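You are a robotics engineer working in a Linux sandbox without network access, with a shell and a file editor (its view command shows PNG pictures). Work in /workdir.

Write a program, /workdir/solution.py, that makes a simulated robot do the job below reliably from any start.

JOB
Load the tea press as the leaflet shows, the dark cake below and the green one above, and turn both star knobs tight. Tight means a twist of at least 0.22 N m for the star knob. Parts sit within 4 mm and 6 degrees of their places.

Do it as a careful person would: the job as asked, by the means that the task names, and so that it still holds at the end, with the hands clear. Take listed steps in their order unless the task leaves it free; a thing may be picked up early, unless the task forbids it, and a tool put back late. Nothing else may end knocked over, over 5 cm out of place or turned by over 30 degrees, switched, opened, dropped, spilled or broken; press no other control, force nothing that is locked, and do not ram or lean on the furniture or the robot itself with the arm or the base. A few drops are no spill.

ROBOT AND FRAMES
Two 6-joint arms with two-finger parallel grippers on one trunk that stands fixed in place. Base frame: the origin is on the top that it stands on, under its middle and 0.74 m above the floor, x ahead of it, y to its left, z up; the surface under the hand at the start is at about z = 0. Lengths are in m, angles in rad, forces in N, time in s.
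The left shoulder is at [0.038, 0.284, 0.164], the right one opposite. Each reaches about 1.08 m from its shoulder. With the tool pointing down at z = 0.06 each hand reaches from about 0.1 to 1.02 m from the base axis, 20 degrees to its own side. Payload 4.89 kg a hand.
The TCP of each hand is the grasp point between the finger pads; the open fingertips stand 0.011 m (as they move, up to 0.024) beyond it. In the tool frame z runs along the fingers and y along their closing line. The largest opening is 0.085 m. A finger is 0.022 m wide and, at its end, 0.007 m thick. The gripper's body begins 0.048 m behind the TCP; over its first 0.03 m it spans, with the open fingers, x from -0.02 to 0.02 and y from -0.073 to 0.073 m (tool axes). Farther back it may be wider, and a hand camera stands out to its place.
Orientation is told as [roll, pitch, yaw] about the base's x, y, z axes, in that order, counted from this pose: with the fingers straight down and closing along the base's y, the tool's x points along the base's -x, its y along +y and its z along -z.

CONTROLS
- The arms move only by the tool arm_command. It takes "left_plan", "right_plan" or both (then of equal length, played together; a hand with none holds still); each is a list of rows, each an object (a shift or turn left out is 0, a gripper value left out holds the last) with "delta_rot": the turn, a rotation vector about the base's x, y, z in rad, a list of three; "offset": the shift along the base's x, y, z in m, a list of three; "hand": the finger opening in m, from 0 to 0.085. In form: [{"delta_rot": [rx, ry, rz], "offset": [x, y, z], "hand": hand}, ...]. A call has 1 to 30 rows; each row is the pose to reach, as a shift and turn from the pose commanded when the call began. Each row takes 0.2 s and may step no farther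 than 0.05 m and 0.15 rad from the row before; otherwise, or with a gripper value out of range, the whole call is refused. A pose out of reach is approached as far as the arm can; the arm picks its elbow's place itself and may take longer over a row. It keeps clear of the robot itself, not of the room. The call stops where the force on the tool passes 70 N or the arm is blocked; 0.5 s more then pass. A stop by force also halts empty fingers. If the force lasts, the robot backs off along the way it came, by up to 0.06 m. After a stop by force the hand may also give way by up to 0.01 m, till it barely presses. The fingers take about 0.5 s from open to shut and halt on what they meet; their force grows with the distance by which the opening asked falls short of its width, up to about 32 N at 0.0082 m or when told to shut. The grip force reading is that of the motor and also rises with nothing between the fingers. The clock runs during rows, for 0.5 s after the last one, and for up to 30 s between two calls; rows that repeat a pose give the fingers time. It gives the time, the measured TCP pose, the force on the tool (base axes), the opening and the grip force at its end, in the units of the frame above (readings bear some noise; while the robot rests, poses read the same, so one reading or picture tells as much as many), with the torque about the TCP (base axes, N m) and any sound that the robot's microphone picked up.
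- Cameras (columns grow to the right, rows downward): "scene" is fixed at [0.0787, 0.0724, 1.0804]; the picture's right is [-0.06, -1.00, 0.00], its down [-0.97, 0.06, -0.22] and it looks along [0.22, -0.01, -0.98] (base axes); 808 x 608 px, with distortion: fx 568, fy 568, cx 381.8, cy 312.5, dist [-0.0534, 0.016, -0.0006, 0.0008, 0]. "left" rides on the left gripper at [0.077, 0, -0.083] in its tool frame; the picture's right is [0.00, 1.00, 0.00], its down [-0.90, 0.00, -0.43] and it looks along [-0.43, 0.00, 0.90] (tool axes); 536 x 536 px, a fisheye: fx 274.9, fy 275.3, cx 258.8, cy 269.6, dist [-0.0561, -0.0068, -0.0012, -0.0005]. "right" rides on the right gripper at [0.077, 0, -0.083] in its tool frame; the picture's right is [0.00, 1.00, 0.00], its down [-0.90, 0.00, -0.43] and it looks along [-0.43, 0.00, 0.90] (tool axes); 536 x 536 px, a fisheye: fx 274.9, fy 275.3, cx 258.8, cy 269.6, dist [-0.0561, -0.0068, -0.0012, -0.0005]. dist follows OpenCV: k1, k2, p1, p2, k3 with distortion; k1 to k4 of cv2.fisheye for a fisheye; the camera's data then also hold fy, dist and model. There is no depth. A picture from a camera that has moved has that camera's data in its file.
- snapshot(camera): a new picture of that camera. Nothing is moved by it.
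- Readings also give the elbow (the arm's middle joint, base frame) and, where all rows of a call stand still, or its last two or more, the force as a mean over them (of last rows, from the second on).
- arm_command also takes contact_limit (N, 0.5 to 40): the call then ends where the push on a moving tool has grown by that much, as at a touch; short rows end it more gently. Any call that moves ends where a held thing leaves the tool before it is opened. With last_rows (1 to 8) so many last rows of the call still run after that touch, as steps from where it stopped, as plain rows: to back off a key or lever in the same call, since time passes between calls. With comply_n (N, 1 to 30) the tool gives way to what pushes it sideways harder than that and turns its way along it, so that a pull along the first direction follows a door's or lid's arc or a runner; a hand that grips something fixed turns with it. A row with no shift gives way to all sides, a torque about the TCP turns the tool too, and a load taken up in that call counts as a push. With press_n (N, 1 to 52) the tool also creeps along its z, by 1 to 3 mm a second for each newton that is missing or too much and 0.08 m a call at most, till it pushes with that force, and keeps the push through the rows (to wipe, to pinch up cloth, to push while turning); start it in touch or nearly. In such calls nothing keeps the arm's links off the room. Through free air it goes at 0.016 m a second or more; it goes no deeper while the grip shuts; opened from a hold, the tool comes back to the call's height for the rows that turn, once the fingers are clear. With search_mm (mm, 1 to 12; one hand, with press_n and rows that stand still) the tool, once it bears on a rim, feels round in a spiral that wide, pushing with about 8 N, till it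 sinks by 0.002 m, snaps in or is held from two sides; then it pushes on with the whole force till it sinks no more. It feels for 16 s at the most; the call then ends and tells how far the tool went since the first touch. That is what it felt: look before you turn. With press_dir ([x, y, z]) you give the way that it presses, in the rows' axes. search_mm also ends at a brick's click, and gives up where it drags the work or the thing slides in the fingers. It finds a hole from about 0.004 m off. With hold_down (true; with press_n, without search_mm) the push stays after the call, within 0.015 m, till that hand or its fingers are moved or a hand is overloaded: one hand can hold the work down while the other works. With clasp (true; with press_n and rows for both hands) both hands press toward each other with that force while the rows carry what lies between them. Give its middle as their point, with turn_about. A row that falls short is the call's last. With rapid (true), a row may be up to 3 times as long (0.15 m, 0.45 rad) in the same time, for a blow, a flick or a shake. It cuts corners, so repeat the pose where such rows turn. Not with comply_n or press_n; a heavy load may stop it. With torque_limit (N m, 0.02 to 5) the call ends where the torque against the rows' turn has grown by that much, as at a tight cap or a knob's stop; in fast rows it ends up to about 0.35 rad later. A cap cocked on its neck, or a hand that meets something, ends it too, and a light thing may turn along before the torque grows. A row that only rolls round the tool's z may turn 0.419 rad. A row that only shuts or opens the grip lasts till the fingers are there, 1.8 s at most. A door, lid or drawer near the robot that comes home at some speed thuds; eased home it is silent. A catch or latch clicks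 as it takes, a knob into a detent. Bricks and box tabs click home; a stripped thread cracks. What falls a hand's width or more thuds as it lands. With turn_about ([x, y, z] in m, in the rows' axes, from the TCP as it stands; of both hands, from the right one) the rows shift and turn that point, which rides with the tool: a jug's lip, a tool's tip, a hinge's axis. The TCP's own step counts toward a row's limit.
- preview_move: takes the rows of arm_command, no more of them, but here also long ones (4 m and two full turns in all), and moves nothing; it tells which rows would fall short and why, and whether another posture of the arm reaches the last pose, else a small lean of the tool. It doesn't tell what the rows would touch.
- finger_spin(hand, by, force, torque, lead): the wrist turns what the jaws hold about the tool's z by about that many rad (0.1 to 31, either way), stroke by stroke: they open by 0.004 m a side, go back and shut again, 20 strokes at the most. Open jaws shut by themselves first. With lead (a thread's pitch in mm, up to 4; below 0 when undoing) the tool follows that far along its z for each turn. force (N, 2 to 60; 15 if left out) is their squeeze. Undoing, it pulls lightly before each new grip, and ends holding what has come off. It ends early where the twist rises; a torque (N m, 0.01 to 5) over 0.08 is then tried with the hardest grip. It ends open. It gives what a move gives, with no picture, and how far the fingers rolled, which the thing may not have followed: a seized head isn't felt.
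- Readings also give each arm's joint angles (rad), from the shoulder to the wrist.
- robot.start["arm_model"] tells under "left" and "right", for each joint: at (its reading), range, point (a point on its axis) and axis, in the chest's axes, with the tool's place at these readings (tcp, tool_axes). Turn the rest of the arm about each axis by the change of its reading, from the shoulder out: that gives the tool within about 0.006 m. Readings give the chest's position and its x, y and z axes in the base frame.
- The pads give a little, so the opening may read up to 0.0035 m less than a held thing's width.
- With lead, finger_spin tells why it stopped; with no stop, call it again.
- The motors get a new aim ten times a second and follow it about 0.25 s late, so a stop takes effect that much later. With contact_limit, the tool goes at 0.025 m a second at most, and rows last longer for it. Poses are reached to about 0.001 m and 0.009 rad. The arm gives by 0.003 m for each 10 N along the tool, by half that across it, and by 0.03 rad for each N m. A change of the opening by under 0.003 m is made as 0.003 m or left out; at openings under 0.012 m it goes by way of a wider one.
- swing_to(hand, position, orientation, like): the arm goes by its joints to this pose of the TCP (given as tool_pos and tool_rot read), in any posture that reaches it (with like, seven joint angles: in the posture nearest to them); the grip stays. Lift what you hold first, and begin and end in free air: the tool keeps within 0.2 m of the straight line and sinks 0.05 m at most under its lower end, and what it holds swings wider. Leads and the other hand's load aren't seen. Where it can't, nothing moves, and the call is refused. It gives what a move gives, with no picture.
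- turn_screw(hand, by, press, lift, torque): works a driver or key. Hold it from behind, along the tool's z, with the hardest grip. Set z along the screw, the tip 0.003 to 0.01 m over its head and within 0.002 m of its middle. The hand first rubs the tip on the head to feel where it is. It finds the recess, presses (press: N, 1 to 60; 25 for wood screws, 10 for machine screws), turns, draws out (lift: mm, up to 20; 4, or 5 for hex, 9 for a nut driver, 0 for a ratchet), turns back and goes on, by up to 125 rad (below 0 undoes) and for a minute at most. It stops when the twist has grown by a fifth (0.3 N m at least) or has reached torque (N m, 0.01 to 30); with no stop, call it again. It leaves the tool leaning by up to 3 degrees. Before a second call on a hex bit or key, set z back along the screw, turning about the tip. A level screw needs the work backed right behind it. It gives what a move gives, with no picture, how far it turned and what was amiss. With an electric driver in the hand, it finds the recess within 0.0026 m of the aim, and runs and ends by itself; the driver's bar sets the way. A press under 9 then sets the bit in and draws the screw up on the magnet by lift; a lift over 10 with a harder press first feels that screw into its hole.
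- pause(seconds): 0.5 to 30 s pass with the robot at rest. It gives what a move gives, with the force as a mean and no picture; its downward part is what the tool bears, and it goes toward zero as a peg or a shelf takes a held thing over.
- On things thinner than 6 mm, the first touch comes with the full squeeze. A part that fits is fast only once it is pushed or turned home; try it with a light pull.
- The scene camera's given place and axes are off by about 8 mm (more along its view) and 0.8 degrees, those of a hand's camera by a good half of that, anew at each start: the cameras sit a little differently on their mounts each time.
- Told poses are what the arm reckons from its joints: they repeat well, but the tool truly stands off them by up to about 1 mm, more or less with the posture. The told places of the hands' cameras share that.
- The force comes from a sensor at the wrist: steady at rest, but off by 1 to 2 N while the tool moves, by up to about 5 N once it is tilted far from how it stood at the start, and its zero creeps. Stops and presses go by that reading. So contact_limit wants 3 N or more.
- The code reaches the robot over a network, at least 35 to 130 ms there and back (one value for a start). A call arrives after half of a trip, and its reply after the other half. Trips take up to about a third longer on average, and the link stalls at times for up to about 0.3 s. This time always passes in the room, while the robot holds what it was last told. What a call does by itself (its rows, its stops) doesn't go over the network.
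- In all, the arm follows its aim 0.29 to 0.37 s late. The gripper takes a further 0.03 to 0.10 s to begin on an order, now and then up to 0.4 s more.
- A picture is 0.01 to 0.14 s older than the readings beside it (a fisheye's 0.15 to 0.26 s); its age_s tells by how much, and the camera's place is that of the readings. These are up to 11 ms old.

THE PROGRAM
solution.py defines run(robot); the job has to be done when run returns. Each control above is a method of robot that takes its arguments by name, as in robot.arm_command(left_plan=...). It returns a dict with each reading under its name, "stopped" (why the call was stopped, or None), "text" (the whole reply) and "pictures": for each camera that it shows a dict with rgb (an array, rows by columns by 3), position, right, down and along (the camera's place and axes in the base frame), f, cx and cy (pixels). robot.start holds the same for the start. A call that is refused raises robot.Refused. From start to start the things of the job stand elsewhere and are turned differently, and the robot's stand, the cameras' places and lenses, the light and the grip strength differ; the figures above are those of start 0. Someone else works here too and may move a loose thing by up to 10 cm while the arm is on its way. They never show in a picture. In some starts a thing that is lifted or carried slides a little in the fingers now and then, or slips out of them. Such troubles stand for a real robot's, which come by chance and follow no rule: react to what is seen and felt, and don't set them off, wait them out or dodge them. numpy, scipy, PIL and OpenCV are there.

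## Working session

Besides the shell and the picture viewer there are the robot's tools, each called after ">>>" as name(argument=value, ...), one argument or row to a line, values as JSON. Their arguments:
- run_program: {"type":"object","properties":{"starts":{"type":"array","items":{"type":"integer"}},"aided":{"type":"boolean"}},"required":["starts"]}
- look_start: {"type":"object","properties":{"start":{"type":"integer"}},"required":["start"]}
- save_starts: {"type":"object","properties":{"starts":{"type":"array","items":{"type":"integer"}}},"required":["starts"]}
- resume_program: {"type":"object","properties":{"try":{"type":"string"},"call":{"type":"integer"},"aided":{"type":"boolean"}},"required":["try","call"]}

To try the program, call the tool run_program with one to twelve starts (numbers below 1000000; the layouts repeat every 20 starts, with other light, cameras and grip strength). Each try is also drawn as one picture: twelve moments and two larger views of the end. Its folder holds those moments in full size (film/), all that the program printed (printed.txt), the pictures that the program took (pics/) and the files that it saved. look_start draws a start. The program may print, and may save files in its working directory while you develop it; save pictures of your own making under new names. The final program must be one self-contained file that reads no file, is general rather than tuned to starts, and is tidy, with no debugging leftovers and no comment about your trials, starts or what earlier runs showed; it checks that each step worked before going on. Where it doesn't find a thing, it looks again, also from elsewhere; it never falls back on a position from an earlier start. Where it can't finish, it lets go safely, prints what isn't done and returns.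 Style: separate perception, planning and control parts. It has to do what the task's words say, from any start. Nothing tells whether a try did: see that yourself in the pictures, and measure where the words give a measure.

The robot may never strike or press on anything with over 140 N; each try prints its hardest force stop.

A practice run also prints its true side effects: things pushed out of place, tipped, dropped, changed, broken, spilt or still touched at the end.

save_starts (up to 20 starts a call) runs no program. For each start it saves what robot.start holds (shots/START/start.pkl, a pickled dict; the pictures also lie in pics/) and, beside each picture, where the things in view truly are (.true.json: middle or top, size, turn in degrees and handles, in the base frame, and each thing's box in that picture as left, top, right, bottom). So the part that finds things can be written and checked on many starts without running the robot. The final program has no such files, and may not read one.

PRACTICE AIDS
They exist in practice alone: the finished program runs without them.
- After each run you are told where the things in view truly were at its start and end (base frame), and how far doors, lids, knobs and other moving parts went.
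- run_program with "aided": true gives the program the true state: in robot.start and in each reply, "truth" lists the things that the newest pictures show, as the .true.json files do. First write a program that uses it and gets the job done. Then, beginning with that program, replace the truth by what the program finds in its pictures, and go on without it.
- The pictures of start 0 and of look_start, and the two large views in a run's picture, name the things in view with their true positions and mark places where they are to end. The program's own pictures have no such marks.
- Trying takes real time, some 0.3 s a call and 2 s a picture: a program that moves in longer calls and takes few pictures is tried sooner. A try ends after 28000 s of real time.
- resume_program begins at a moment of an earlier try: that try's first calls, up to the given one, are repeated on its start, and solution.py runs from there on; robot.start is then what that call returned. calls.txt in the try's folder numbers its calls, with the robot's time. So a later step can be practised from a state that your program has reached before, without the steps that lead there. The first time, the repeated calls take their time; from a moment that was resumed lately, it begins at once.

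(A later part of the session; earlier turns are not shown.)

```bash
cd /workdir && cat src/a_things.py src/b_perception.py
```

```text
"""Load the tea press as its leaflet shows and turn both star knobs tight.

The file has five parts: the things of the job, perception, planning, control,
and the job itself.  Lengths are in m, angles in rad, forces in N.

A pose is an array (x, y, z, yaw, pitch, spin): a turn about z, then about the
new y, then about the new z.  The pose of a part is that of the middle of its
foot.  In a hand's frame x points away from its camera, y along the closing
line and z up the gripper.
"""

import copy
from collections import namedtuple
from dataclasses import dataclass
from functools import lru_cache, partial
from itertools import islice, product

import cv2
import numpy as np
from scipy.optimize import least_squares
from scipy.spatial.transform import Rotation

X, Y, Z, YAW, PITCH = range(5)
UP = np.array([0.0, 0.0, 1.0])


class Failure(Exception):
    """A step of the job could not be done."""


def pose_of(x=0.0, y=0.0, z=0.0, yaw=0.0, pitch=0.0, spin=0.0):
    return np.array([x, y, z, yaw, pitch, spin], float)


def axes_of(poses):
    """The rotation matrix of a pose, or those of a stack of poses."""
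    return Rotation.from_euler("ZYZ", np.asarray(poses)[..., 3:]).as_matrix()


def to_outer(poses, points):
    """Points given in the frame of a pose (or of several), in the frame around it."""
    return points @ np.swapaxes(axes_of(poses), -1, -2) + np.asarray(poses)[..., None, :3]


def to_inner(pose, points):
    return (points - pose[:3]) @ axes_of(pose)


def pose_from(position, axes):
    """The pose with this place and these axes."""
    yaw = direction_of(axes[:, Z])
    pitch = np.arccos(np.clip(axes[Z, Z], -1, 1))
    return pose_of(*position, yaw, pitch, direction_of(axes[:, X] @ axes_of(pose_of(yaw=yaw, pitch=pitch))))


def pose_within(frame, pose):
    """A pose, told in the frame of another."""
    return pose_from(to_inner(frame, pose[:3]), axes_of(frame).T @ axes_of(pose))


def heading(angle):
    return np.array([np.cos(angle), np.sin(angle)])


def direction_of(vector):
    return np.arctan2(vector[Y], vector[X])


def wrap(angle, period=2 * np.pi):
    return (angle + period / 2) % period - period / 2


def gap(a, b):
    """The level distance between two places."""
    return float(np.hypot(a[0] - b[0], a[1] - b[1]))


# ---------------------------------------------------------------------------
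# The things of the job
# ---------------------------------------------------------------------------

# An edge is a row (point, level normal, slope, change).  A camera sees it while it
# lies behind the edge by less than slope times its height above it.  The change,
# where it is known, is that of red, green and blue along the normal.
TOP, FOOT = 1e3, 0.0
ANY_CHANGE = (0.0, 0.0, 0.0)


def round_edge(radius, z, slope=TOP, centre=(0.0, 0.0), count=48, wave=0.0, change=ANY_CHANGE):
    """A level circle; with a wave, a rosette of six lobes; with a negative radius, facing inward."""
    angle = np.arange(count) * 2 * np.pi / count
    reach = radius * (1 + wave * np.cos(6 * angle))
    normal = angle + np.arctan(6 * radius * wave * np.sin(6 * angle) / reach)
    flat = np.zeros(count)
    return np.column_stack([reach[:, None] * heading(angle).T + centre, flat + z,
                            heading(normal).T, flat, flat + slope, np.tile(change, (count, 1))])


def box_edge(half_x, half_y, z, slope=TOP, counts=(20, 8), change=ANY_CHANGE):
    """A level rectangle without its corners."""
    rows = []
    for side in (-1, 1):
        rows += [(t * half_x, side * half_y, z, 0, side, 0, slope, *change)
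                 for t in np.linspace(-0.9, 0.9, counts[0])]
        rows += [(side * half_x, t * half_y, z, side, 0, 0, slope, *change)
                 for t in np.linspace(-0.8, 0.8, counts[1])]
    return np.array(rows, float)


# A colour is a tint and how much that varies.  A tint is told against the table's: log brightness,
# warmth (red against blue) and rosiness (both against green), which the light hardly changes.
Colour = namedtuple("Colour", "tint blur")
TABLE = Colour((0.0, 0.0, 0.0), (0.5, 0.12, 0.04))
TEAL = Colour((-0.1, -0.56, -0.20), (0.6, 0.18, 0.10))
BRASS = Colour((0.4, 0.75, -0.74), (0.6, 0.32, 0.24))
STEEL = Colour((0.5, -0.40, 0.025), (0.35, 0.14, 0.05))
BROWN = Colour((-0.35, -0.05, 0.09), (0.3, 0.13, 0.035))
GREEN = Colour((0.05, -0.13, -0.52), (0.4, 0.15, 0.13))
BEECH = Colour((0.6, 0.04, -0.13), (0.28, 0.13, 0.06))
RED = Colour((0.1, 0.15, 0.25), (0.4, 0.17, 0.07))
BLACK = Colour((-0.4, -0.46, 0.045), (0.4, 0.14, 0.045))

# A drum is a slice of a part between two heights and two distances from its spine.
Drum = namedtuple("Drum", "inner outer bottom top colour")


@dataclass(frozen=True, eq=False)
class Kind:
    """What a part is like."""
    name: str
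    length: float
    width: float        # across the jaws
    tip: float          # how high above its foot the fingertips take it
    face: tuple         # inner and outer half width of its top face
    drums: tuple        # from the foot up
    edges: np.ndarray   # those that show while it stands upright
    sided: bool = False     # whether its top differs from its foot

    @property
    def height(self):
        return self.drums[-1].top

    @property
    def colour(self):
        return self.drums[-1].colour

    @property
    def waist(self):
        """The height of the middle of its widest drum."""
        drum = max(self.drums, key=lambda drum: (drum.outer, drum.top - drum.bottom))
        return (drum.bottom + drum.top) / 2

    @property
    def spine(self):
        """Points along the middle line of a long part's foot; for any other, the middle of its foot."""
        half = (self.length - self.width) / 2 * (self.length > 2 * self.width)
        return np.outer(np.linspace(-half, half, 1 + int(half / 0.01)), (1, 0, 0))

    def off_spine(self, points):
        """How far points of its own frame are from its axis, or from the middle line of a long part."""
        if self.length < 2 * self.width:
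            return np.hypot(points[..., X], points[..., Y])
        return np.maximum(np.abs(points[..., X]) - (self.length - self.width) / 2, np.abs(points[..., Y]))


ROD_OFFSET, ROD_RADIUS, ROD_TOP = 0.065, 0.005, 0.150
PLATE_HALF, PLATE_TOP = (0.100, 0.055), 0.016
BOSS_RADIUS, BOSS_TOP = 0.0229, 0.024
SCREW_PLACE, SCREW_RADIUS, SCREW_TOP = (0.086, 0.040), 0.00515, 0.0192
THREAD_PITCH = 0.0015
LEAFLET_HALF, LEAFLET_TOP, LEAFLET_LEAN, LEAFLET_DEPTH = 0.21, 0.265, 0.15, 0.195

RING = Kind("mould ring", 0.058, 0.058, 0.010, (0.025, 0.029), (Drum(0.025, 0.029, 0, 0.030, STEEL),),
            np.vstack([round_edge(0.029, 0.030), round_edge(0.025, 0.030)]))
DARK_CAKE = Kind("dark tea cake", 0.0465, 0.0465, 0.006, (0.0, 0.021), (Drum(0, 0.023, 0, 0.017, BROWN),),
                 np.vstack([round_edge(-0.0232, 0.015, FOOT, change=(1.5, -3.3, 1.3)),
                            round_edge(0.0232, 0.002, FOOT, change=(-1.5, 3.3, -1.3))]))
GREEN_CAKE = Kind("green tea cake", 0.0465, 0.0465, 0.006, (0.0, 0.021), (Drum(0, 0.023, 0, 0.017, GREEN),),
                  np.vstack([round_edge(0.0232, 0.0155), round_edge(0.0232, 0.0015, FOOT)]))
PLUNGER = Kind("plunger", 0.058, 0.058, 0.0075, (0.0, 0.0235),
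               (Drum(0, 0.0235, 0, 0.008, BEECH), Drum(0, 0.029, 0.008, 0.016, BEECH),
                Drum(0, 0.0235, 0.016, 0.024, BEECH)),
               np.vstack([round_edge(0.0235, 0.0222), round_edge(0.029, 0.016, 0.7), round_edge(0.029, 0.008, FOOT)]))
CAP = Kind("pressure cap", 0.058, 0.058, 0.004, (0.0, 0.024),
           (Drum(0.025, 0.029, 0, 0.006, BRASS), Drum(0, 0.029, 0.006, 0.017, BRASS),
            Drum(0, 0.024, 0.017, 0.022, BRASS)),
           np.vstack([round_edge(0.024, 0.022), round_edge(0.029, 0.017, 1.0), round_edge(0.029, 0.0, FOOT)]),
           sided=True)
BAR = Kind("yoke bar", 0.180, 0.034, 0.004, (0.0, 0.017), (Drum(0, 0.017, 0, 0.018, RED),),
           np.vstack([box_edge(0.090, 0.017, 0.018), box_edge(0.090, 0.017, 0.0, FOOT)]
                     + [round_edge(0.0065, 0.018, centre=(side * ROD_OFFSET, 0), count=16) for side in (-1, 1)]))
KNOB = Kind("star knob", 0.041, 0.040, 0.006, (0.005, 0.018),
            (Drum(0.0045, 0.0105, 0, 0.011, BRASS), Drum(0.0045, 0.019, 0.011, 0.024, BLACK)),
            np.vstack([round_edge(0.0187, 0.0235, wave=0.09, count=60),
                       round_edge(0.0187, 0.011, FOOT, wave=0.09, count=60),
                       round_edge(0.0047, 0.024, wave=0.09, count=24)]),
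            sided=True)
CAKES = (DARK_CAKE, GREEN_CAKE)
KINDS = (RING, DARK_CAKE, GREEN_CAKE, PLUNGER, CAP, BAR, KNOB)


@dataclass(eq=False)
class Part:
    """A part as it was last seen."""
    kind: Kind
    pose: np.ndarray
    trust: float = 1.0

    @property
    def middle(self):
        return to_outer(self.pose, self.kind.waist * UP[None])[0]

    @property
    def hull(self):
        """Points on the outer rims of its drums."""
        kind = self.kind
        rims = np.vstack([round_edge(drum.outer, z, count=18)[:, :3]
                          for drum in kind.drums for z in (drum.bottom, drum.top)])
        return to_outer(self.pose, np.vstack(rims + kind.spine[:, None]))

    @property
    def upright(self):
        """Whether it stands the right way up on the bare table."""
        return not self.pose[Z] and not self.pose[PITCH]

    @property
    def flat(self):
        """Whether it lies level on the bare table, one way up or the other."""
        return self.upright or (self.pose[Z], self.pose[PITCH]) == (self.kind.height, np.pi)

    @property
    def on_edge(self):
        return bool(abs(np.cos(self.pose[PITCH])) < 0.4)

    def laid_flat(self, overturned):
        """The same part flat on the table, one way up or the other."""
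        yaw = direction_of(axes_of(self.pose)[:, X])
        return Part(self.kind, pose_of(*self.middle[:2], overturned * self.kind.height, yaw, overturned * np.pi),
                    self.trust)


# A layer is a step of the leaflet: a part, and the heights of its foot where it
# begins to enter what lies below and where it ends.
Layer = namedtuple("Layer", "kind entry seat")
LAYERS = (
    Layer(RING, 0.024, 0.016),
    Layer(DARK_CAKE, 0.046, 0.024),
    Layer(PLUNGER, 0.046, 0.041),
    Layer(RING, 0.065, 0.057),
    Layer(GREEN_CAKE, 0.087, 0.065),
    Layer(PLUNGER, 0.087, 0.082),
    Layer(CAP, 0.106, 0.100),
    Layer(BAR, ROD_TOP, 0.122),
)
BAR_TOP = LAYERS[-1].seat + BAR.height


# ---------------------------------------------------------------------------
# Perception
# ---------------------------------------------------------------------------

WORK_AREA = ((-0.10, 0.72), (-0.62, 0.62))


class View:
    """A picture together with the place of its camera, and the fingers before it as balls (x, y, z, radius)."""

    def __init__(self, picture, correction=np.zeros(6), table=None, fingers=()):
        self.lens, self.fingers = picture, fingers
        self.rgb = np.asarray(picture["rgb"])
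        axes = np.array([picture[key] for key in ("right", "down", "along")], float).T
        self.told = np.array(picture["position"], float), Rotation.from_matrix(axes).as_matrix()
        self.correct(correction)
        self.table = self.table_colour() if table is None else table

    def correct(self, correction):
        """Shift and turn the camera, in its own axes, off its told place."""
        position, axes = self.told
        self.position = position + axes @ correction[:3]
        self.axes = axes @ Rotation.from_rotvec(correction[3:]).as_matrix()

    def inside(self, position, axes):
        """The same view, told in another frame."""
        other = copy.copy(self)
        other.position, other.axes = (self.position - position) @ axes, axes.T @ self.axes
        return other

    def project(self, points, precision=np.float32):
        lens, k = self.lens, self.lens["dist"]
        x, y, z = np.moveaxis((points - self.position) @ self.axes, -1, 0)
        radius = np.hypot(x, y) + 1e-12
        angle = np.arctan2(radius, z)
        if lens["model"] == "fisheye":
            t = np.minimum(angle, 1.5) ** 2
            scale = angle * (1 + t * (k[0] + t * (k[1] + t * (k[2] + t * k[3])))) / radius
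        else:
            tangent = np.tan(np.minimum(angle, 1.2))
            t = np.minimum(tangent, 1.2) ** 2
            scale = tangent * (1 + t * (k[0] + t * (k[1] + t * k[4]))) / radius
        return np.stack([lens["cx"] + lens["f"] * x * scale,
                         lens["cy"] + lens["fy"] * y * scale], -1).astype(precision)

    def shows(self, points, border=2):
        pixels, size = self.project(points), np.array(self.rgb.shape[1::-1])
        return np.all((pixels > border) & (pixels < size - 1 - border), -1)

    def unhidden(self, balls):
        """For each pixel, 0 where the fingers or the given balls cover it, else 1."""
        mask = np.ones(self.rgb.shape[:2], np.float32)
        for ball in (*self.fingers, *balls):
            radius = 1.2 * self.lens["f"] * ball[3] / np.linalg.norm(ball[:3] - self.position)
            cv2.circle(mask, self.project(ball[:3], int).tolist(), int(radius), 0, -1)
        return mask

    def colours(self, points):
        return sample(np.float32(self.rgb), self.project(points))

    def table_colour(self):
        """The commonest colour of the work area, whatever its cast: the white balance of this camera."""
        grid = level_grid((0.05, 0.45), (-0.45, 0.45), 0.0, 0.01)
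        colours = self.colours(grid)[self.shows(grid)]
        if len(colours) < 200:
            colours = np.float32(self.rgb).reshape(-1, 3)
        lit = colours[colours.sum(1) >= 0.45 * np.percentile(colours.sum(1), 80)]
        warmth = np.log((lit[:, 0] + 3) / (lit[:, 2] + 3))
        return np.median(lit[warmth > np.median(warmth) - 0.15], 0)

    def tints(self, points):
        return self.tints_of(self.colours(points))

    def tints_of(self, colours):
        red, green, blue = np.moveaxis(np.log((colours + 3) / (self.table + 3)), -1, 0)
        return np.stack([(red + green + blue) / 3, red - blue, red + blue - 2 * green], -1)

    @lru_cache(maxsize=3)
    def blurred(self, blur):
        return cv2.GaussianBlur(np.float32(self.rgb), (0, 0), blur)

    @lru_cache(maxsize=9)
    def slope(self, blur):
        """The picture's colour gradient along its columns and its rows."""
        return [cv2.Sobel(self.blurred(blur), -1, *order, scale=blur / 8) for order in ((1, 0), (0, 1))]


def sample(image, pixels):
    return cv2.remap(image, pixels[..., 0], pixels[..., 1], cv2.INTER_LINEAR)


def level_grid(x_range, y_range, z, step):
    x, y = np.meshgrid(np.arange(*x_range, step), np.arange(*y_range, step), indexing="ij")
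    return np.stack([x, y, np.full_like(x, z)], -1)


def area_round(place, reach):
    return np.add.outer(place[:2], (-reach, reach))


def likeness(tints, colour, lenience=1.0):
    """How much tints are like a colour, from 0 to 1; lenience widens the range of brightness."""
    off = (tints - colour.tint) / colour.blur / (lenience, 1, 1)
< truncated lines 361-585 >
...ce_masks(kind, yaw, step) for yaw in yaws)])
        for cell in peaks(scores.max(0), 5, 0.15, int(0.6 * kind.length / step)):
            top = view.position + sight[cell] * (floor + kind.height - view.position[2]) / sight[cell][2]
            yield kind, pose_of(top[0], top[1], floor, yaws[scores[:, cell[0], cell[1]].argmax()])


def colour_match(view, kind, pose, shade=0.0):
    """How well the top face of a part at this pose has the colour of its kind; glare may have cut that off."""
    points = level_grid((-kind.length / 2, kind.length / 2), (-kind.width / 2, kind.width / 2), kind.height, 0.002)
    off = kind.off_spine(points)
    points = points[(off > kind.face[0] + 0.001) & (off < kind.face[1] - 0.001)]
    colours = view.colours(to_outer(pose, points)[None])[0]
    gains = list(product(*[(1.0, 1.15, 1.35, 1.6) if value > 235 else (1.0,) for value in np.median(colours, 0)]))
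    tints = np.median(view.tints_of(colours[:, None] * gains), 0) - (shade, 0, 0)
    return float(likeness(tints, kind.colour, 1.5).max())


def table_round(view, kind, pose):
    """The share of bare table round a part, and the log brightness of that."""
    points = round_edge(kind.width / 2 + 0.02, 0.0)[:, :3]
    points[:, X] += np.sign(points[:, X]) * (kind.length - kind.width) / 2
    tints = view.tints_of(sample(view.blurred(2.0), view.project(to_outer(pose, points)[None])))[0]
    bare = likeness(tints, TABLE, 2.0) > 0.25
    return bare.mean(), np.median(tints[bare, 0]) if bare.any() else 0.0


def fit_part(view, kind, start, reach):
    """The part of this kind that stands upright within reach of start, with the trust in it."""
    turn = {BAR: 0.1, KNOB: np.pi / 6}.get(kind, 0.0)
    pose, support = fit_outline(view, kind.edges, start, pose_of(reach, reach, yaw=turn))
    bare, shade = (1.0, 0.0) if pose[Z] else table_round(view, kind, pose)
    return Part(kind, pose, support * colour_match(view, kind, pose, shade) ** 0.3 * min(1.0, bare / 0.5))


def find_parts(view, area=WORK_AREA, floor=0.0):
    """All that looks like a part, the most trusted first."""
    parts = [fit_part(view, kind, pose, 0.012) for kind, pose in spot_parts(view, area, floor)]
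    return sorted(parts, key=distrust)


# -- A part that has fallen and may lie in any way

def stands_in(views, part):
    """Whether all views show a part upright on the table, and at the same place."""
    fits = [fit_part(view, part.kind, part.pose, 0.008) for view in views]
    return all(a.trust > 0.7 and gap(a.pose, b.pose) < 0.003 for a in fits for b in fits)


def cap_overturned(views, cap):
    """Whether a cap that lies flat lacks the dark shoulder that shows round its top."""
    contrasts = []
    for view in views:
        pose = fit_part(view, CAP, pose_of(*cap.middle[:2]), 0.004).pose
        rim, face = (np.median(view.tints(to_outer(pose, round_edge(radius, CAP.height)[:, :3])[None])[..., 0])
                     for radius in (0.0272, 0.020))
        contrasts.append(rim - face)
    return bool(np.median(contrasts) > -0.12)


class Shape:
    """Points on the faces and the edges of a part, told from its middle."""

    def __init__(self, kind):
        self.kind, faces, edges = kind, [], []
        for number, drum in enumerate(kind.drums):
            for off, side in ((drum.outer, 1), (drum.inner, -1))[:1 + bool(drum.inner)]:
                edges += [self.rim(off, z) for z in (drum.bottom, drum.top)]
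                for z, span in self.strips(drum.bottom, drum.top):
                    faces += [(*row[:3], *(side * span * row[3:]), number) for row in self.rim(off, z)]
            for off, span in self.strips(drum.inner, drum.outer):
                for z, side in ((drum.bottom, -1), (drum.top, 1)):
                    faces += [(*row[:3], *(side * span * np.linalg.norm(row[3:]) * UP), number)
                              for row in self.rim(off, z)]
        self.faces, self.edges = np.array(faces), np.vstack(edges)
        self.skin = np.vstack([self.edges[::3, :3], self.faces[::23, :3]])

    @staticmethod
    def strips(low, high):
        count = int(np.ceil((high - low) / 0.005))
        return [(low + (k + 0.5) * (high - low) / count, (high - low) / count) for k in range(count)]

    def rim(self, off, z):
        """Points round the spine, each with a normal as long as the stretch that it stands for."""
        kind = self.kind
        half = (kind.length - kind.width) / 2 + off
        if kind is BAR:
            rows = box_edge(half, off, z - kind.waist, counts=(18, 4))
            return np.column_stack([rows[:, :3], rows[:, 3:6] * (off / 2, half / 9, 0)])
        rows = round_edge(off, z - kind.waist, count=int(8 + 800 * off))
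        return np.column_stack([rows[:, :3], rows[:, 3:6] * 2 * np.pi * off / len(rows)])

    def bare(self, rows, sight):
        """Those rows that the part itself does not cover from the direction sight."""
        probes = rows[:, None, :3] + np.arange(0.002, 0.06, 0.002)[:, None] * sight
        off, z = self.kind.off_spine(probes), probes[..., Z] + self.kind.waist
        inside = [(off > drum.inner) & (off < drum.outer) & (z > drum.bottom) & (z < drum.top)
                  for drum in self.kind.drums]
        return rows[~np.any(inside, (0, 2))]


def ways_to_lie(kind):
    """For each of a few tilts, the axes of a part that has it and points this way or that."""
    if kind is BAR:
        turns = [[(yaw, *tilt) for yaw in range(0, 180, 20)] for tilt in ((0, 0), (0, 90), (35, 0), (-35, 0))]
    else:
        turns = [[(yaw, pitch, 0) for yaw in range(0, 360 if pitch % 180 else 1, 30 if pitch == 90 else 45)]
                 for pitch in range(0, 181 if kind.sided else 91, 45)]
    return [Rotation.from_euler("ZYX", row, degrees=True).as_matrix() for row in turns]


MIRRORING = -0.3        # the least odds for steel, which may mirror the table


class Hunt:
    """The search for a part of one kind in several views of the same place."""

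    def __init__(self, views, kind, distance, twins=()):
        """distance tells how far points are from all that is known; twins are the like of the part, as balls."""
        self.views, self.kind, self.distance = views, kind, distance
        self.shape = Shape(kind)
        self.maps = [np.dstack([self.odds(view, drum.colour) for drum in kind.drums]) * view.unhidden(twins)[..., None]
                     for view in views]

    @staticmethod
    def odds(view, colour):
        """For each pixel, from -1 where it surely has another colour to 1 where it has this one."""
        tints = view.tints_of(view.blurred(1.2 if colour is BROWN else 0.7))
        like = likeness(tints, colour, 1.5)
        ground = 0.7 * (likeness(tints, TABLE) + likeness(tints, TEAL))
        odds = (like - ground - 0.02) / (like + ground + 0.05)
        return odds.clip(MIRRORING if colour is STEEL else -1)

    def places(self, area, count):
        """The places within an area where the views agree best on a patch of the right colour."""
        step, radius = 0.005, self.kind.length / 2
        off = np.linalg.norm(level_grid(*[(-radius - 0.02, radius + 0.022)] * 2, 0.0, step), axis=-1)
        grids = np.array([level_grid(*area, z, step) for z in np.arange(0.012, 0.17, 0.012)])
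        scores = []
        for grid in grids:
            total, weight = 0, 0.5
            for view, odds in zip(self.views, self.maps):
                sight = grid - view.position
                shown = view.shows(grid) & (np.hypot(sight[..., X], sight[..., Y]) < -1.4 * sight[..., Z])
                like = sample(odds.max(-1), view.project(grid))
                total = total + shown * (average(like, off < radius) - average(like, off > radius + 0.005))
                weight = weight + shown
            room = self.distance(grid)
            scores.append(total / weight * (room > -0.005) * (np.minimum(room, grid[..., Z]) < 0.035))
        scores = np.array(scores)
        return [grids[(scores[:, row, column].argmax(), row, column)]
                for row, column in peaks(scores.max(0), count, 0.03, int(radius / step))]

    def score(self, middles, turns, blur):
        """How well the views show the part in each of some poses, which are all much like the first."""
        shape, total = self.shape, 0
        for view, odds in zip(self.views, self.maps):
            sights = np.einsum("nij,ni->nj", turns, view.position - middles)
            sights /= np.linalg.norm(sights, axis=1, keepdims=True)
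            faces = shape.bare(shape.faces[shape.faces[:, 3:6] @ sights[0] > 0], sights[0])
            like = sample(odds, view.project(faces[:, :3] @ np.swapaxes(turns, 1, 2) + middles[:, None]))
            like = np.atleast_3d(like)[:, np.arange(len(faces)), faces[:, 6].astype(int)]
            total = total + np.sum(like * (sights @ faces[:, 3:6].T).clip(0), 1) / (self.kind.length * self.kind.width)
            across = np.linalg.svd(view.position - middles[:1])[2][1:]
            halo = (self.kind.length / 2 + 0.012) * heading(np.arange(24) * np.pi / 12).T @ across
            total = total - 1.5 * sample(odds[..., -1], view.project(halo + middles[:, None])).clip(0).mean(1)
            edges = shape.bare(shape.edges, sights[0])
            lengths = np.linalg.norm(edges[:, 3:], axis=1)
            points, tangents = (rows @ np.swapaxes(turns, 1, 2)
                                for rows in (edges[:, :3], np.cross(UP, edges[:, 3:]) / lengths[:, None]))
            strength = np.log1p(edge_strength(view, points + middles[:, None], tangents, blur) / 1.5).clip(0, 1.8)
            total = total + 0.2 * (strength - 0.7) @ lengths / (self.kind.length + self.kind.width)
        return total / len(self.views) - 40 * (np.abs(self.gaps(middles, turns)) - 0.003).clip(0)

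    def gaps(self, middles, turns):
        """How far the part is, in each of some poses, from the table and all that stands on it."""
        points = self.shape.skin @ np.swapaxes(turns, 1, 2) + middles[:, None]
        return np.minimum(self.distance(points), points[..., Z]).min(1)

    def climb(self, middle, turn, blurs, tilt=0.0):
        """Better a pose by drawing new ones like the best, and rest each on what is below; returns a Part."""
        chance, count = np.random.default_rng(0), 160 if tilt else 80
        spans = np.array([self.kind.length / 6] * 2 + [0.008, tilt, tilt, 0.25])
        changes = chance.normal(size=(count, 6)) * spans
        changes[0] = 0
        for blur in blurs:
            turns = Rotation.from_rotvec(changes[:, 3:]).as_matrix() @ turn
            changes[:, Z] -= self.gaps(middle + changes[:, :3], turns)
            scores = self.score(middle + changes[:, :3], turns, blur)
            order = np.argsort(-scores)[:count // 8]
            best = changes[order]
            changes = best[0] + chance.normal(size=(count, len(best))) @ (best - best[0]) / np.sqrt(len(best))
            changes[0] = best[0]
        turn = turns[order[0]]
        if turn[Z, Z] < 0 and not self.kind.sided:
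            turn = turn * (1, -1, -1)
        return Part(self.kind, pose_from(middle + best[0, :3] - self.kind.waist * turn[:, Z], turn), scores.max())

    def refine(self, middle, turn, tilt=0.2):
        blurs = np.repeat((2.0, 1.3, 0.8), (2, 2, 5))
        part = self.climb(middle, turn, blurs)
        return self.climb(part.middle, axes_of(part.pose), blurs, tilt) if tilt else part

    def find(self, area, hints=()):
        """The likeliest pose of the part within an area or near some hinted places, as a Part, or None."""
        places = self.places(area, 3)
        places += [hint for hint in hints if all(np.linalg.norm(hint - place) > 0.015 for place in places)]
        if not places:
            return None
        fits = [min((self.climb(place, turn, (3.0, 2.0, 2.0)) for place in places for turn in turns), key=distrust)
                for turns in ways_to_lie(self.kind)]
        part = min((self.refine(fit.middle, axes_of(fit.pose)) for fit in fits), key=distrust)
        if self.kind.sided:
            part = min(part, self.refine(part.middle, axes_of(part.pose) * (1, -1, -1)), key=distrust)
        overturned = part.pose[PITCH] > np.pi / 2
        flat = part.laid_flat(overturned)
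        level = self.refine(flat.middle, axes_of(flat.pose), tilt=0.0)
        flat = level.laid_flat(overturned)
        return flat if level.trust > part.trust - 0.2 and level.middle[Z] < flat.middle[Z] + 0.003 else part


# -- A part between the jaws; the views and the poses are told in the hand's frame

def fit_grasped_part(view, kind, expected):
    """The part that the jaws have just shut on, while it still stands on the table."""
    slack = pose_of(0.002, 0.0015, spin={BAR: 0.01, KNOB: 0.3}.get(kind, 0.0))
    near, support = fit_outline(view, kind.edges, expected, slack)
    start = scan_outline(view, kind.edges, near, X, np.arange(-kind.length / 3, kind.length / 3, 0.0004))
    far, other = fit_outline(view, kind.edges, start, slack)
    return Part(kind, far, other) if other > support + 0.05 else Part(kind, near, support)


def face_marks(view, part):
    """The clearest edges of the pattern on a part's top face, to be used like its own edges."""
    kind = part.kind
    points = level_grid((-0.02, 0.02), (-0.02, 0.02), kind.height, 0.001).reshape(-1, 3)
    points = points[np.hypot(points[:, 0], points[:, 1]) < kind.face[1] - 0.002]
    normals = np.column_stack([heading(np.arange(8) * np.pi / 8).T, np.zeros(8)])
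    marks = np.array([(*point, *normal, TOP, *ANY_CHANGE) for point in points for normal in normals])
    strength = outline_strength(view, marks, part.pose[None], 0.8).reshape(len(points), -1)
    best = np.argsort(-strength.max(1))[:150]
    return marks[best * len(normals) + strength[best].argmax(1)]


class Grip:
    """How a part looks in the jaws when it is taken, to tell later how far it has slid."""

    def __init__(self, view, part):
        self.kind, self.edges = part.kind, part.kind.edges
        if self.kind in CAKES:
            self.edges = np.vstack([self.edges, face_marks(view, part)])
        self.pose = self.fit(view, part.pose, 0.0015, 0.03)[0]

    def fit(self, view, start, reach, lean):
        turn = {BAR: 0.01, KNOB: 0.1}.get(self.kind, 0.05 * (self.kind in CAKES))
        return fit_outline(view, self.edges, start, pose_of(reach, 0.001, reach, pitch=lean, spin=turn))

    def slide(self, view):
        """The change of the part's pose since the last look: straight down, unless the picture says otherwise."""
        shifts = np.arange(min(self.kind.tip - self.kind.height, -0.012), 0.002, 0.0002)
        straight = scan_outline(view, self.edges, self.pose, Z, shifts)
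        poses = np.array([straight, self.fit(view, straight, 0.008, 0.25)[0]])
        scores = outline_score(view, visible_edges(view, self.edges, straight), poses) * (1.2, 1.0)
        change = poses[scores.argmax()] - self.pose
        self.pose[Z] += change[Z]
        return change
```

>>> run_program(
  starts=[13252,14273,15294,16315,17336,18357,19378,20399,21400,22421,23442,24463],
)

```text
start 13252: the program ran to its end; ended at 687 s after 429 calls; force stops 1, the hardest at 70 N; side effects: none; picture: runs/045_start13252/film.png
truly, at the start (base frame, m): mould ring middle [0.42, 0.13, 0.015], turned 168.0 degrees; dark tea cake middle [0.408, 0.345, 0.009], turned -46.0 degrees; plunger middle [0.098, 0.111, 0.012], turned -23.0 degrees; mould ring middle [0.248, -0.361, 0.015], turned 123.0 degrees; green tea cake middle [0.438, 0.03, 0.009], turned -102.0 degrees; plunger middle [0.344, -0.303, 0.012], turned 84.0 degrees; pressure cap middle [0.282, 0.221, 0.011], turned -51.0 degrees; yoke bar middle [0.15, -0.058, 0.009], turned 127.0 degrees; star knob middle [0.354, -0.211, 0.012], turned 48.0 degrees; star knob middle [0.442, -0.409, 0.012], turned -169.0 degrees; leaflet middle [0.633, -0.109, 0.133], turned -83.0 degrees
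truly, at the end (base frame, m): mould ring middle [0.315, 0.001, 0.031], turned 153.0 degrees; plunger middle [0.315, 0.0, 0.053], turned -13.0 degrees; mould ring middle [0.316, 0.001, 0.072], turned 138.0 degrees; plunger middle [0.316, 0.002, 0.094], turned 84.0 degrees; pressure cap middle [0.315, 0.002, 0.111], turned -80.0 degrees; yoke bar middle [0.315, 0.001, 0.131], turned 90.0 degrees; star knob middle [0.315, -0.065, 0.152], turned -173.0 degrees; star knob middle [0.315, 0.065, 0.152], turned 122.0 degrees; leaflet middle [0.633, -0.109, 0.133], turned -83.0 degrees
The press is loaded; its knobs stand twists of 0.41 and 0.39 N m.

start 14273: the program ran to its end; ended at 801 s after 493 calls; force stops 0; side effects: none; picture: runs/045_start14273/film.png
truly, at the start (base frame, m): mould ring middle [0.356, 0.005, 0.015], turned -143.0 degrees; dark tea cake middle [0.28, 0.362, 0.009], turned 145.0 degrees; plunger middle [0.285, 0.271, 0.012], turned 52.0 degrees; mould ring middle [0.286, -0.116, 0.015], turned -30.0 degrees; green tea cake middle [0.387, -0.245, 0.009], turned 154.0 degrees; plunger middle [0.232, -0.351, 0.012], turned -147.0 degrees; pressure cap middle [0.184, 0.374, 0.011], turned -22.0 degrees; yoke bar middle [0.115, -0.113, 0.009], turned -90.0 degrees; star knob middle [0.11, 0.039, 0.012], turned 61.0 degrees; star knob middle [0.194, -0.209, 0.012], turned -106.0 degrees; leaflet middle [0.553, -0.033, 0.133], turned -96.0 degrees
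truly, at the end (base frame, m): mould ring middle [0.266, 0.05, 0.031], turned 173.0 degrees; plunger middle [0.266, 0.05, 0.053], turned 36.0 degrees; mould ring middle [0.266, 0.051, 0.072], turned -30.0 degrees; plunger middle [0.266, 0.052, 0.094], turned -152.0 degrees; pressure cap middle [0.265, 0.052, 0.111], turned -73.0 degrees; yoke bar middle [0.265, 0.049, 0.131], turned -91.0 degrees; star knob middle [0.265, -0.015, 0.152], turned -134.0 degrees; star knob middle [0.265, 0.115, 0.152], turned 128.0 degrees; leaflet middle [0.553, -0.033, 0.133], turned -96.0 degrees
The press is loaded; its knobs stand twists of 0.37 and 0.40 N m.

start 15294: the program ran to its end; ended at 650 s after 437 calls; force stops 0; side effects: none; picture: runs/045_start15294/film.png
truly, at the start (base frame, m): mould ring middle [0.151, 0.245, 0.015], turned 65.0 degrees; dark tea cake middle [0.48, 0.236, 0.009], turned 75.0 degrees; plunger middle [0.473, 0.441, 0.012], turned -155.0 degrees; mould ring middle [0.222, -0.021, 0.015], turned 137.0 degrees; green tea cake middle [0.374, -0.161, 0.009], turned -75.0 degrees; plunger middle [0.516, 0.01, 0.012], turned -27.0 degrees; pressure cap middle [0.339, 0.297, 0.011], turned -34.0 degrees; yoke bar middle [0.189, 0.089, 0.009], turned -24.0 degrees; star knob middle [0.345, -0.352, 0.012], turned 73.0 degrees; star knob middle [0.14, -0.059, 0.012], turned 6.0 degrees; leaflet middle [0.709, 0.113, 0.133], turned -90.0 degrees
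truly, at the end (base frame, m): mould ring middle [0.365, 0.05, 0.072], turned 37.0 degrees; plunger middle [0.365, 0.049, 0.094], turned -129.0 degrees; mould ring middle [0.365, 0.051, 0.031], turned 136.0 degrees; plunger middle [0.365, 0.05, 0.053], turned -12.0 degrees; pressure cap middle [0.365, 0.049, 0.111], turned -78.0 degrees; yoke bar middle [0.366, 0.05, 0.131], turned -90.0 degrees; star knob middle [0.365, 0.115, 0.152], turned -26.0 degrees; star knob middle [0.365, -0.015, 0.152], turned -125.0 degrees; leaflet middle [0.709, 0.113, 0.133], turned -90.0 degrees
The press is loaded; its knobs stand twists of 0.45 and 0.38 N m.

start 16315: the program ran to its end; ended at 801 s after 539 calls; force stops 0; side effects: none; picture: runs/045_start16315/film.png
truly, at the start (base frame, m): mould ring middle [0.125, 0.121, 0.015], turned -19.0 degrees; dark tea cake middle [0.099, 0.034, 0.009], turned 101.0 degrees; plunger middle [0.376, -0.115, 0.012], turned 6.0 degrees; mould ring middle [0.22, -0.314, 0.015], turned -106.0 degrees; green tea cake middle [0.317, -0.264, 0.009], turned 56.0 degrees; plunger middle [0.285, -0.153, 0.012], turned 61.0 degrees; pressure cap middle [0.512, 0.277, 0.011], turned -72.0 degrees; yoke bar middle [0.392, 0.093, 0.009], turned 119.0 degrees; star knob middle [0.148, -0.077, 0.012], turned -158.0 degrees; star knob middle [0.319, -0.441, 0.012], turned -86.0 degrees; leaflet middle [0.587, -0.093, 0.133], turned -86.0 degrees
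truly, at the end (base frame, m): mould ring middle [0.264, 0.0, 0.031], turned -49.0 degrees; plunger middle [0.266, 0.0, 0.094], turned 6.0 degrees; mould ring middle [0.266, 0.0, 0.072], turned -80.0 degrees; plunger middle [0.265, 0.0, 0.053], turned 33.0 degrees; pressure cap middle [0.267, 0.0, 0.111], turned -28.0 degrees; yoke bar middle [0.266, 0.0, 0.131], turned 90.0 degrees; star knob middle [0.265, -0.065, 0.152], turned 106.0 degrees; star knob middle [0.265, 0.065, 0.152], turned 107.0 degrees; leaflet middle [0.587, -0.093, 0.133], turned -86.0 degrees
The press is loaded; its knobs stand twists of 0.40 and 0.50 N m.

start 17336: the program ran to its end; ended at 887 s after 573 calls; force stops 0; side effects: none; picture: runs/045_start17336/film.png
truly, at the start (base frame, m): mould ring middle [0.216, 0.297, 0.015], turned -93.0 degrees; dark tea cake middle [0.225, 0.154, 0.009], turned 18.0 degrees; plunger middle [0.481, 0.211, 0.012], turned -127.0 degrees; mould ring middle [0.411, -0.006, 0.015], turned 6.0 degrees; green tea cake middle [0.116, -0.083, 0.009], turned 18.0 degrees; plunger middle [0.319, 0.176, 0.012], turned 30.0 degrees; pressure cap middle [0.376, 0.329, 0.011], turned -40.0 degrees; yoke bar middle [0.207, -0.031, 0.009], turned -75.0 degrees; star knob middle [0.334, -0.191, 0.012], turned 8.0 degrees; star knob middle [0.294, -0.289, 0.012], turned 62.0 degrees; leaflet middle [0.609, -0.116, 0.133], turned -103.0 degrees
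truly, at the end (base frame, m): mould ring middle [0.315, 0.002, 0.072], turned -108.0 degrees; dark tea cake middle [0.314, 0.0, 0.033], turned 5.0 degrees; plunger middle [0.315, 0.002, 0.094], turned -128.0 degrees; mould ring middle [0.314, 0.0, 0.031], turned 134.0 degrees; green tea cake middle [0.314, 0.002, 0.073], turned 16.0 degrees; plunger middle [0.315, 0.001, 0.053], turned 31.0 degrees; pressure cap middle [0.316, 0.002, 0.111], turned -40.0 degrees; yoke bar middle [0.316, 0.001, 0.131], turned -90.0 degrees; star knob middle [0.315, -0.065, 0.152], turned -136.0 degrees; star knob middle [0.315, 0.065, 0.152], turned -99.0 degrees; leaflet middle [0.609, -0.116, 0.133], turned -103.0 degrees
The press is loaded; its knobs stand twists of 0.35 and 0.37 N m.

start 18357: the program ran to its end; ended at 715 s after 460 calls; force stops 0; side effects: none; picture: runs/045_start18357/film.png
truly, at the start (base frame, m): mould ring middle [0.325, 0.265, 0.015], turned 13.0 degrees; dark tea cake middle [0.412, 0.361, 0.009], turned 143.0 degrees; plunger middle [0.174, 0.178, 0.012], turned -137.0 degrees; mould ring middle [0.274, -0.255, 0.015], turned 121.0 degrees; green tea cake middle [0.464, -0.282, 0.009], turned -36.0 degrees; plunger middle [0.458, -0.094, 0.012], turned -6.0 degrees; pressure cap middle [0.202, 0.039, 0.011], turned 157.0 degrees; yoke bar middle [0.464, 0.059, 0.009], turned -104.0 degrees; star knob middle [0.279, -0.053, 0.012], turned 41.0 degrees; star knob middle [0.455, -0.184, 0.012], turned 99.0 degrees; leaflet middle [0.66, 0.165, 0.133], turned -103.0 degrees
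truly, at the end (base frame, m): mould ring middle [0.365, 0.05, 0.031], turned -2.0 degrees; plunger middle [0.365, 0.049, 0.094], turned -152.0 degrees; mould ring middle [0.365, 0.049, 0.072], turned 138.0 degrees; plunger middle [0.366, 0.049, 0.053], turned 24.0 degrees; pressure cap middle [0.365, 0.049, 0.111], turned 158.0 degrees; yoke bar middle [0.365, 0.05, 0.131], turned -90.0 degrees; star knob middle [0.365, -0.015, 0.152], turned -154.0 degrees; star knob middle [0.365, 0.115, 0.152], turned -30.0 degrees; leaflet middle [0.66, 0.165, 0.133], turned -103.0 degrees
The press is loaded; its knobs stand twists of 0.48 and 0.37 N m.

start 19378: the program ran to its end; ended at 942 s after 587 calls; force stops 0; side effects: none; picture: runs/045_start19378/film.png
truly, at the start (base frame, m): mould ring middle [0.414, 0.306, 0.015], turned 155.0 degrees; dark tea cake middle [0.253, 0.167, 0.009], turned 113.0 degrees; plunger middle [0.313, -0.213, 0.012], turned 107.0 degrees; mould ring middle [0.195, -0.133, 0.015], turned 127.0 degrees; green tea cake middle [0.324, -0.32, 0.009], turned 71.0 degrees; plunger middle [0.456, -0.218, 0.012], turned -90.0 degrees; pressure cap middle [0.489, 0.185, 0.011], turned 114.0 degrees; yoke bar middle [0.148, 0.032, 0.009], turned -116.0 degrees; star knob middle [0.477, -0.132, 0.012], turned 43.0 degrees; star knob middle [0.249, -0.397, 0.012], turned 99.0 degrees; leaflet middle [0.71, -0.079, 0.133], turned -91.0 degrees
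truly, at the end (base frame, m): mould ring middle [0.365, -0.049, 0.072], turned 139.0 degrees; plunger middle [0.364, -0.049, 0.053], turned 107.0 degrees; mould ring middle [0.365, -0.049, 0.031], turned 127.0 degrees; plunger middle [0.365, -0.05, 0.094], turned -101.0 degrees; pressure cap middle [0.365, -0.049, 0.111], turned 100.0 degrees; yoke bar middle [0.365, -0.05, 0.131], turned -90.0 degrees; star knob middle [0.365, -0.115, 0.152], turned 132.0 degrees; star knob middle [0.365, 0.015, 0.152], turned -37.0 degrees; leaflet middle [0.71, -0.079, 0.133], turned -91.0 degrees
The press is loaded; its knobs stand twists of 0.37 and 0.38 N m.

start 20399: the program ran to its end; ended at 690 s after 438 calls; force stops 0; side effects: none; picture: runs/045_start20399/film.png
truly, at the start (base frame, m): mould ring middle [0.296, 0.09, 0.015], turned 32.0 degrees; dark tea cake middle [0.232, 0.305, 0.009], turned 130.0 degrees; plunger middle [0.407, 0.147, 0.012], turned 68.0 degrees; mould ring middle [0.471, -0.242, 0.015], turned -111.0 degrees; green tea cake middle [0.273, -0.266, 0.009], turned 110.0 degrees; plunger middle [0.468, -0.036, 0.012], turned 93.0 degrees; pressure cap middle [0.43, 0.252, 0.011], turned -122.0 degrees; yoke bar middle [0.21, -0.028, 0.009], turned -92.0 degrees; star knob middle [0.49, -0.362, 0.012], turned 102.0 degrees; star knob middle [0.391, -0.361, 0.012], turned 116.0 degrees; leaflet middle [0.678, 0.033, 0.133], turned -81.0 degrees
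truly, at the end (base frame, m): mould ring middle [0.365, -0.05, 0.031], turned 32.0 degrees; plunger middle [0.364, -0.05, 0.053], turned 68.0 degrees; mould ring middle [0.365, -0.051, 0.072], turned -156.0 degrees; green tea cake middle [0.365, -0.05, 0.073], turned 145.0 degrees; plunger middle [0.365, -0.051, 0.094], turned 63.0 degrees; pressure cap middle [0.364, -0.051, 0.111], turned -122.0 degrees; yoke bar middle [0.364, -0.05, 0.131], turned -90.0 degrees; star knob middle [0.365, 0.015, 0.152], turned -14.0 degrees; star knob middle [0.365, -0.115, 0.152], turned 29.0 degrees; leaflet middle [0.678, 0.033, 0.133], turned -81.0 degrees
The press is loaded; its knobs stand twists of 0.64 and 0.47 N m.

start 21400: the program ran to its end; ended at 808 s after 489 calls; force stops 0; side effects: none; picture: runs/045_start21400/film.png
truly, at the start (base frame, m): mould ring middle [0.432, 0.061, 0.015], turned -159.0 degrees; dark tea cake middle [0.286, 0.331, 0.009], turned 177.0 degrees; plunger middle [0.426, 0.32, 0.012], turned -98.0 degrees; mould ring middle [0.283, -0.139, 0.015], turned 74.0 degrees; green tea cake middle [0.38, -0.145, 0.009], turned 70.0 degrees; plunger middle [0.17, -0.243, 0.012], turned 97.0 degrees; pressure cap middle [0.181, 0.211, 0.011], turned -104.0 degrees; yoke bar middle [0.18, 0.057, 0.009], turned -87.0 degrees; star knob middle [0.334, -0.355, 0.012], turned 138.0 degrees; star knob middle [0.09, 0.037, 0.012], turned 130.0 degrees; leaflet middle [0.613, 0.154, 0.133], turned -83.0 degrees
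truly, at the end (base frame, m): mould ring middle [0.315, 0.05, 0.031], turned 156.0 degrees; plunger middle [0.316, 0.05, 0.053], turned -98.0 degrees; mould ring middle [0.316, 0.051, 0.072], turned 89.0 degrees; plunger middle [0.316, 0.05, 0.094], turned 93.0 degrees; pressure cap middle [0.317, 0.049, 0.111], turned -100.0 degrees; yoke bar middle [0.316, 0.05, 0.131], turned -90.0 degrees; star knob middle [0.315, 0.115, 0.152], turned 89.0 degrees; star knob middle [0.315, -0.015, 0.152], turned 53.0 degrees; leaflet middle [0.613, 0.154, 0.133], turned -83.0 degrees
The press is loaded; its knobs stand twists of 0.55 and 0.51 N m.

start 22421: the program ran to its end; ended at 1008 s after 630 calls; force stops 0; side effects: none; picture: runs/045_start22421/film.png
truly, at the start (base frame, m): mould ring middle [0.432, 0.21, 0.015], turned -99.0 degrees; dark tea cake middle [0.034, 0.179, 0.009], turned 121.0 degrees; plunger middle [0.347, 0.306, 0.012], turned 87.0 degrees; mould ring middle [0.215, -0.249, 0.015], turned 14.0 degrees; green tea cake middle [0.458, -0.092, 0.009], turned -128.0 degrees; plunger middle [0.433, 0.045, 0.012], turned 131.0 degrees; pressure cap middle [0.25, 0.35, 0.011], turned 157.0 degrees; yoke bar middle [0.166, 0.149, 0.009], turned -78.0 degrees; star knob middle [0.259, -0.123, 0.012], turned 36.0 degrees; star knob middle [0.333, -0.081, 0.012], turned -89.0 degrees; leaflet middle [0.649, 0.007, 0.133], turned -89.0 degrees
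truly, at the end (base frame, m): mould ring middle [0.315, 0.101, 0.031], turned -99.0 degrees; plunger middle [0.315, 0.1, 0.094], turned 42.0 degrees; mould ring middle [0.315, 0.1, 0.072], turned 40.0 degrees; plunger middle [0.315, 0.101, 0.053], turned 117.0 degrees; pressure cap middle [0.315, 0.1, 0.111], turned 162.0 degrees; yoke bar middle [0.316, 0.1, 0.131], turned -90.0 degrees; star knob middle [0.315, 0.165, 0.152], turned -1.0 degrees; star knob middle [0.315, 0.035, 0.152], turned 105.0 degrees; leaflet middle [0.649, 0.007, 0.133], turned -89.0 degrees
The press is loaded; its knobs stand twists of 0.59 and 0.46 N m.

start 23442: the program ran to its end; ended at 864 s after 508 calls; force stops 0; side effects: none; picture: runs/045_start23442/film.png
truly, at the start (base frame, m): mould ring middle [0.327, 0.232, 0.015], turned 33.0 degrees; dark tea cake middle [0.305, 0.374, 0.009], turned 39.0 degrees; plunger middle [0.343, 0.468, 0.012], turned -19.0 degrees; mould ring middle [0.476, 0.158, 0.015], turned -125.0 degrees; green tea cake middle [0.294, -0.161, 0.009], turned -54.0 degrees; plunger middle [0.402, -0.155, 0.012], turned 111.0 degrees; pressure cap middle [0.109, 0.236, 0.011], turned -6.0 degrees; yoke bar middle [0.113, 0.029, 0.009], turned -77.0 degrees; star knob middle [0.263, -0.376, 0.012], turned -105.0 degrees; star knob middle [0.474, 0.023, 0.012], turned -2.0 degrees; leaflet middle [0.654, 0.097, 0.133], turned -86.0 degrees
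truly, at the end (base frame, m): mould ring middle [0.364, 0.05, 0.072], turned 18.0 degrees; plunger middle [0.363, 0.049, 0.094], turned -6.0 degrees; mould ring middle [0.365, 0.051, 0.031], turned -155.0 degrees; plunger middle [0.365, 0.051, 0.053], turned 142.0 degrees; pressure cap middle [0.364, 0.05, 0.111], turned -5.0 degrees; yoke bar middle [0.365, 0.05, 0.131], turned -90.0 degrees; star knob middle [0.365, -0.015, 0.152], turned 113.0 degrees; star knob middle [0.365, 0.115, 0.152], turned -2.0 degrees; leaflet middle [0.654, 0.097, 0.133], turned -86.0 degrees
The press is loaded; its knobs stand twists of 0.40 and 0.58 N m.

start 24463: the program ran to its end; ended at 819 s after 463 calls; force stops 0; side effects: none; picture: runs/045_start24463/film.png
truly, at the start (base frame, m): mould ring middle [0.256, 0.08, 0.015], turned -53.0 degrees; dark tea cake middle [0.041, -0.1, 0.009], turned -99.0 degrees; plunger middle [0.343, 0.194, 0.012], turned -140.0 degrees; mould ring middle [0.064, -0.193, 0.015], turned -87.0 degrees; green tea cake middle [0.152, -0.174, 0.009], turned -150.0 degrees; plunger middle [0.274, -0.124, 0.012], turned 150.0 degrees; pressure cap middle [0.176, 0.196, 0.011], turned 15.0 degrees; yoke bar middle [0.028, 0.149, 0.009], turned 59.0 degrees; star knob middle [0.333, -0.365, 0.012], turned -170.0 degrees; star knob middle [0.241, -0.336, 0.012], turned -125.0 degrees; leaflet middle [0.457, -0.092, 0.133], turned -95.0 degrees
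truly, at the end (base frame, m): mould ring middle [0.164, 0.0, 0.031], turned -98.0 degrees; plunger middle [0.163, -0.001, 0.094], turned -169.0 degrees; mould ring middle [0.165, -0.001, 0.072], turned -92.0 degrees; plunger middle [0.165, -0.001, 0.053], turned -179.0 degrees; pressure cap middle [0.163, 0.0, 0.111], turned 20.0 degrees; yoke bar middle [0.164, 0.0, 0.131], turned 90.0 degrees; star knob middle [0.165, 0.065, 0.152], turned 48.0 degrees; star knob middle [0.165, -0.065, 0.152], turned 117.0 degrees; leaflet middle [0.457, -0.092, 0.133], turned -95.0 degrees
The press is loaded; its knobs stand twists of 0.54 and 0.37 N m.
```

```bash
cd /workdir && ls runs/045_start13252 | head; head -c 1500 runs/045_start13252/calls.txt; echo; for d in runs/045_*; do echo $d $(grep -ci 'thud' $d/calls.txt) $(grep -ci 'left the tool\|leaves\|slipped' $d/calls.txt) $(cat $d/printed.txt | wc -l); done
```

```text
calls.txt
film
film.png
pics
printed.txt
solution.py
1 6.3 s arm_command
2 11.0 s arm_command
3 11.1 s preview_move
4 12.8 s arm_command
5 12.8 s snapshot
6 12.9 s preview_move
7 15.8 s arm_command
8 15.9 s snapshot
9 16.0 s preview_move
10 19.5 s arm_command
11 19.5 s snapshot
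12 20.5 s preview_move
13 24.0 s arm_command
14 24.1 s snapshot
15 24.2 s preview_move
16 25.9 s arm_command
17 25.9 s snapshot
18 26.0 s preview_move
19 27.9 s arm_command
20 28.0 s snapshot
21 28.1 s preview_move
22 31.4 s arm_command
23 31.4 s snapshot
24 31.5 s preview_move
25 36.8 s arm_command
26 36.9 s snapshot
27 37.1 s preview_move
28 39.5 s arm_command
29 39.5 s snapshot
30 39.6 s preview_move
31 43.9 s arm_command
32 44.0 s snapshot
33 44.0 s preview_move
34 48.0 s arm_command
35 48.0 s snapshot
36 54.6 s arm_command
37 60.9 s arm_command
38 62.2 s arm_command
39 62.3 s preview_move
40 68.6 s arm_command
41 72.5 s arm_command
42 72.5 s snapshot
43 72.6 s preview_move
44 75.5 s arm_command
45 75.6 s snapshot
46 75.7 s preview_move
47 79.2 s arm_command
48 79.2 s snapshot
49 80.0 s preview_move
50 83.5 s arm_command
51 83.6 s snapshot
52 83.7 s preview_move
53 85.4 s arm_command
54 85.5 s snapshot
55 85.6 s preview_move
56 87.5 s arm_command
57 87.5 s snapshot
58 87.6 s preview_move
59 90.9 s arm_command
60 91.0 s snapshot
61 91.1 s preview_move
62 96.4 s arm_command
63 96.4 s snapshot
64 96.7 s preview_move
65 99.6 s arm_command
66 99.7 s snapshot
67 99.8 s preview_move
68 103.7 s arm_command
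69 103.7 s snapshot
70 103.8 s preview_move
71 108.1
runs/045_start13252 0 0 1
runs/045_start14273 0 0 1
runs/045_start15294 0 0 1
runs/045_start16315 0 0 1
runs/045_start17336 0 0 1
runs/045_start18357 0 0 1
runs/045_start19378 0 0 1
runs/045_start20399 0 0 1
runs/045_start21400 0 0 1
runs/045_start22421 0 0 1
runs/045_start23442 0 0 1
runs/045_start24463 0 0 1
```

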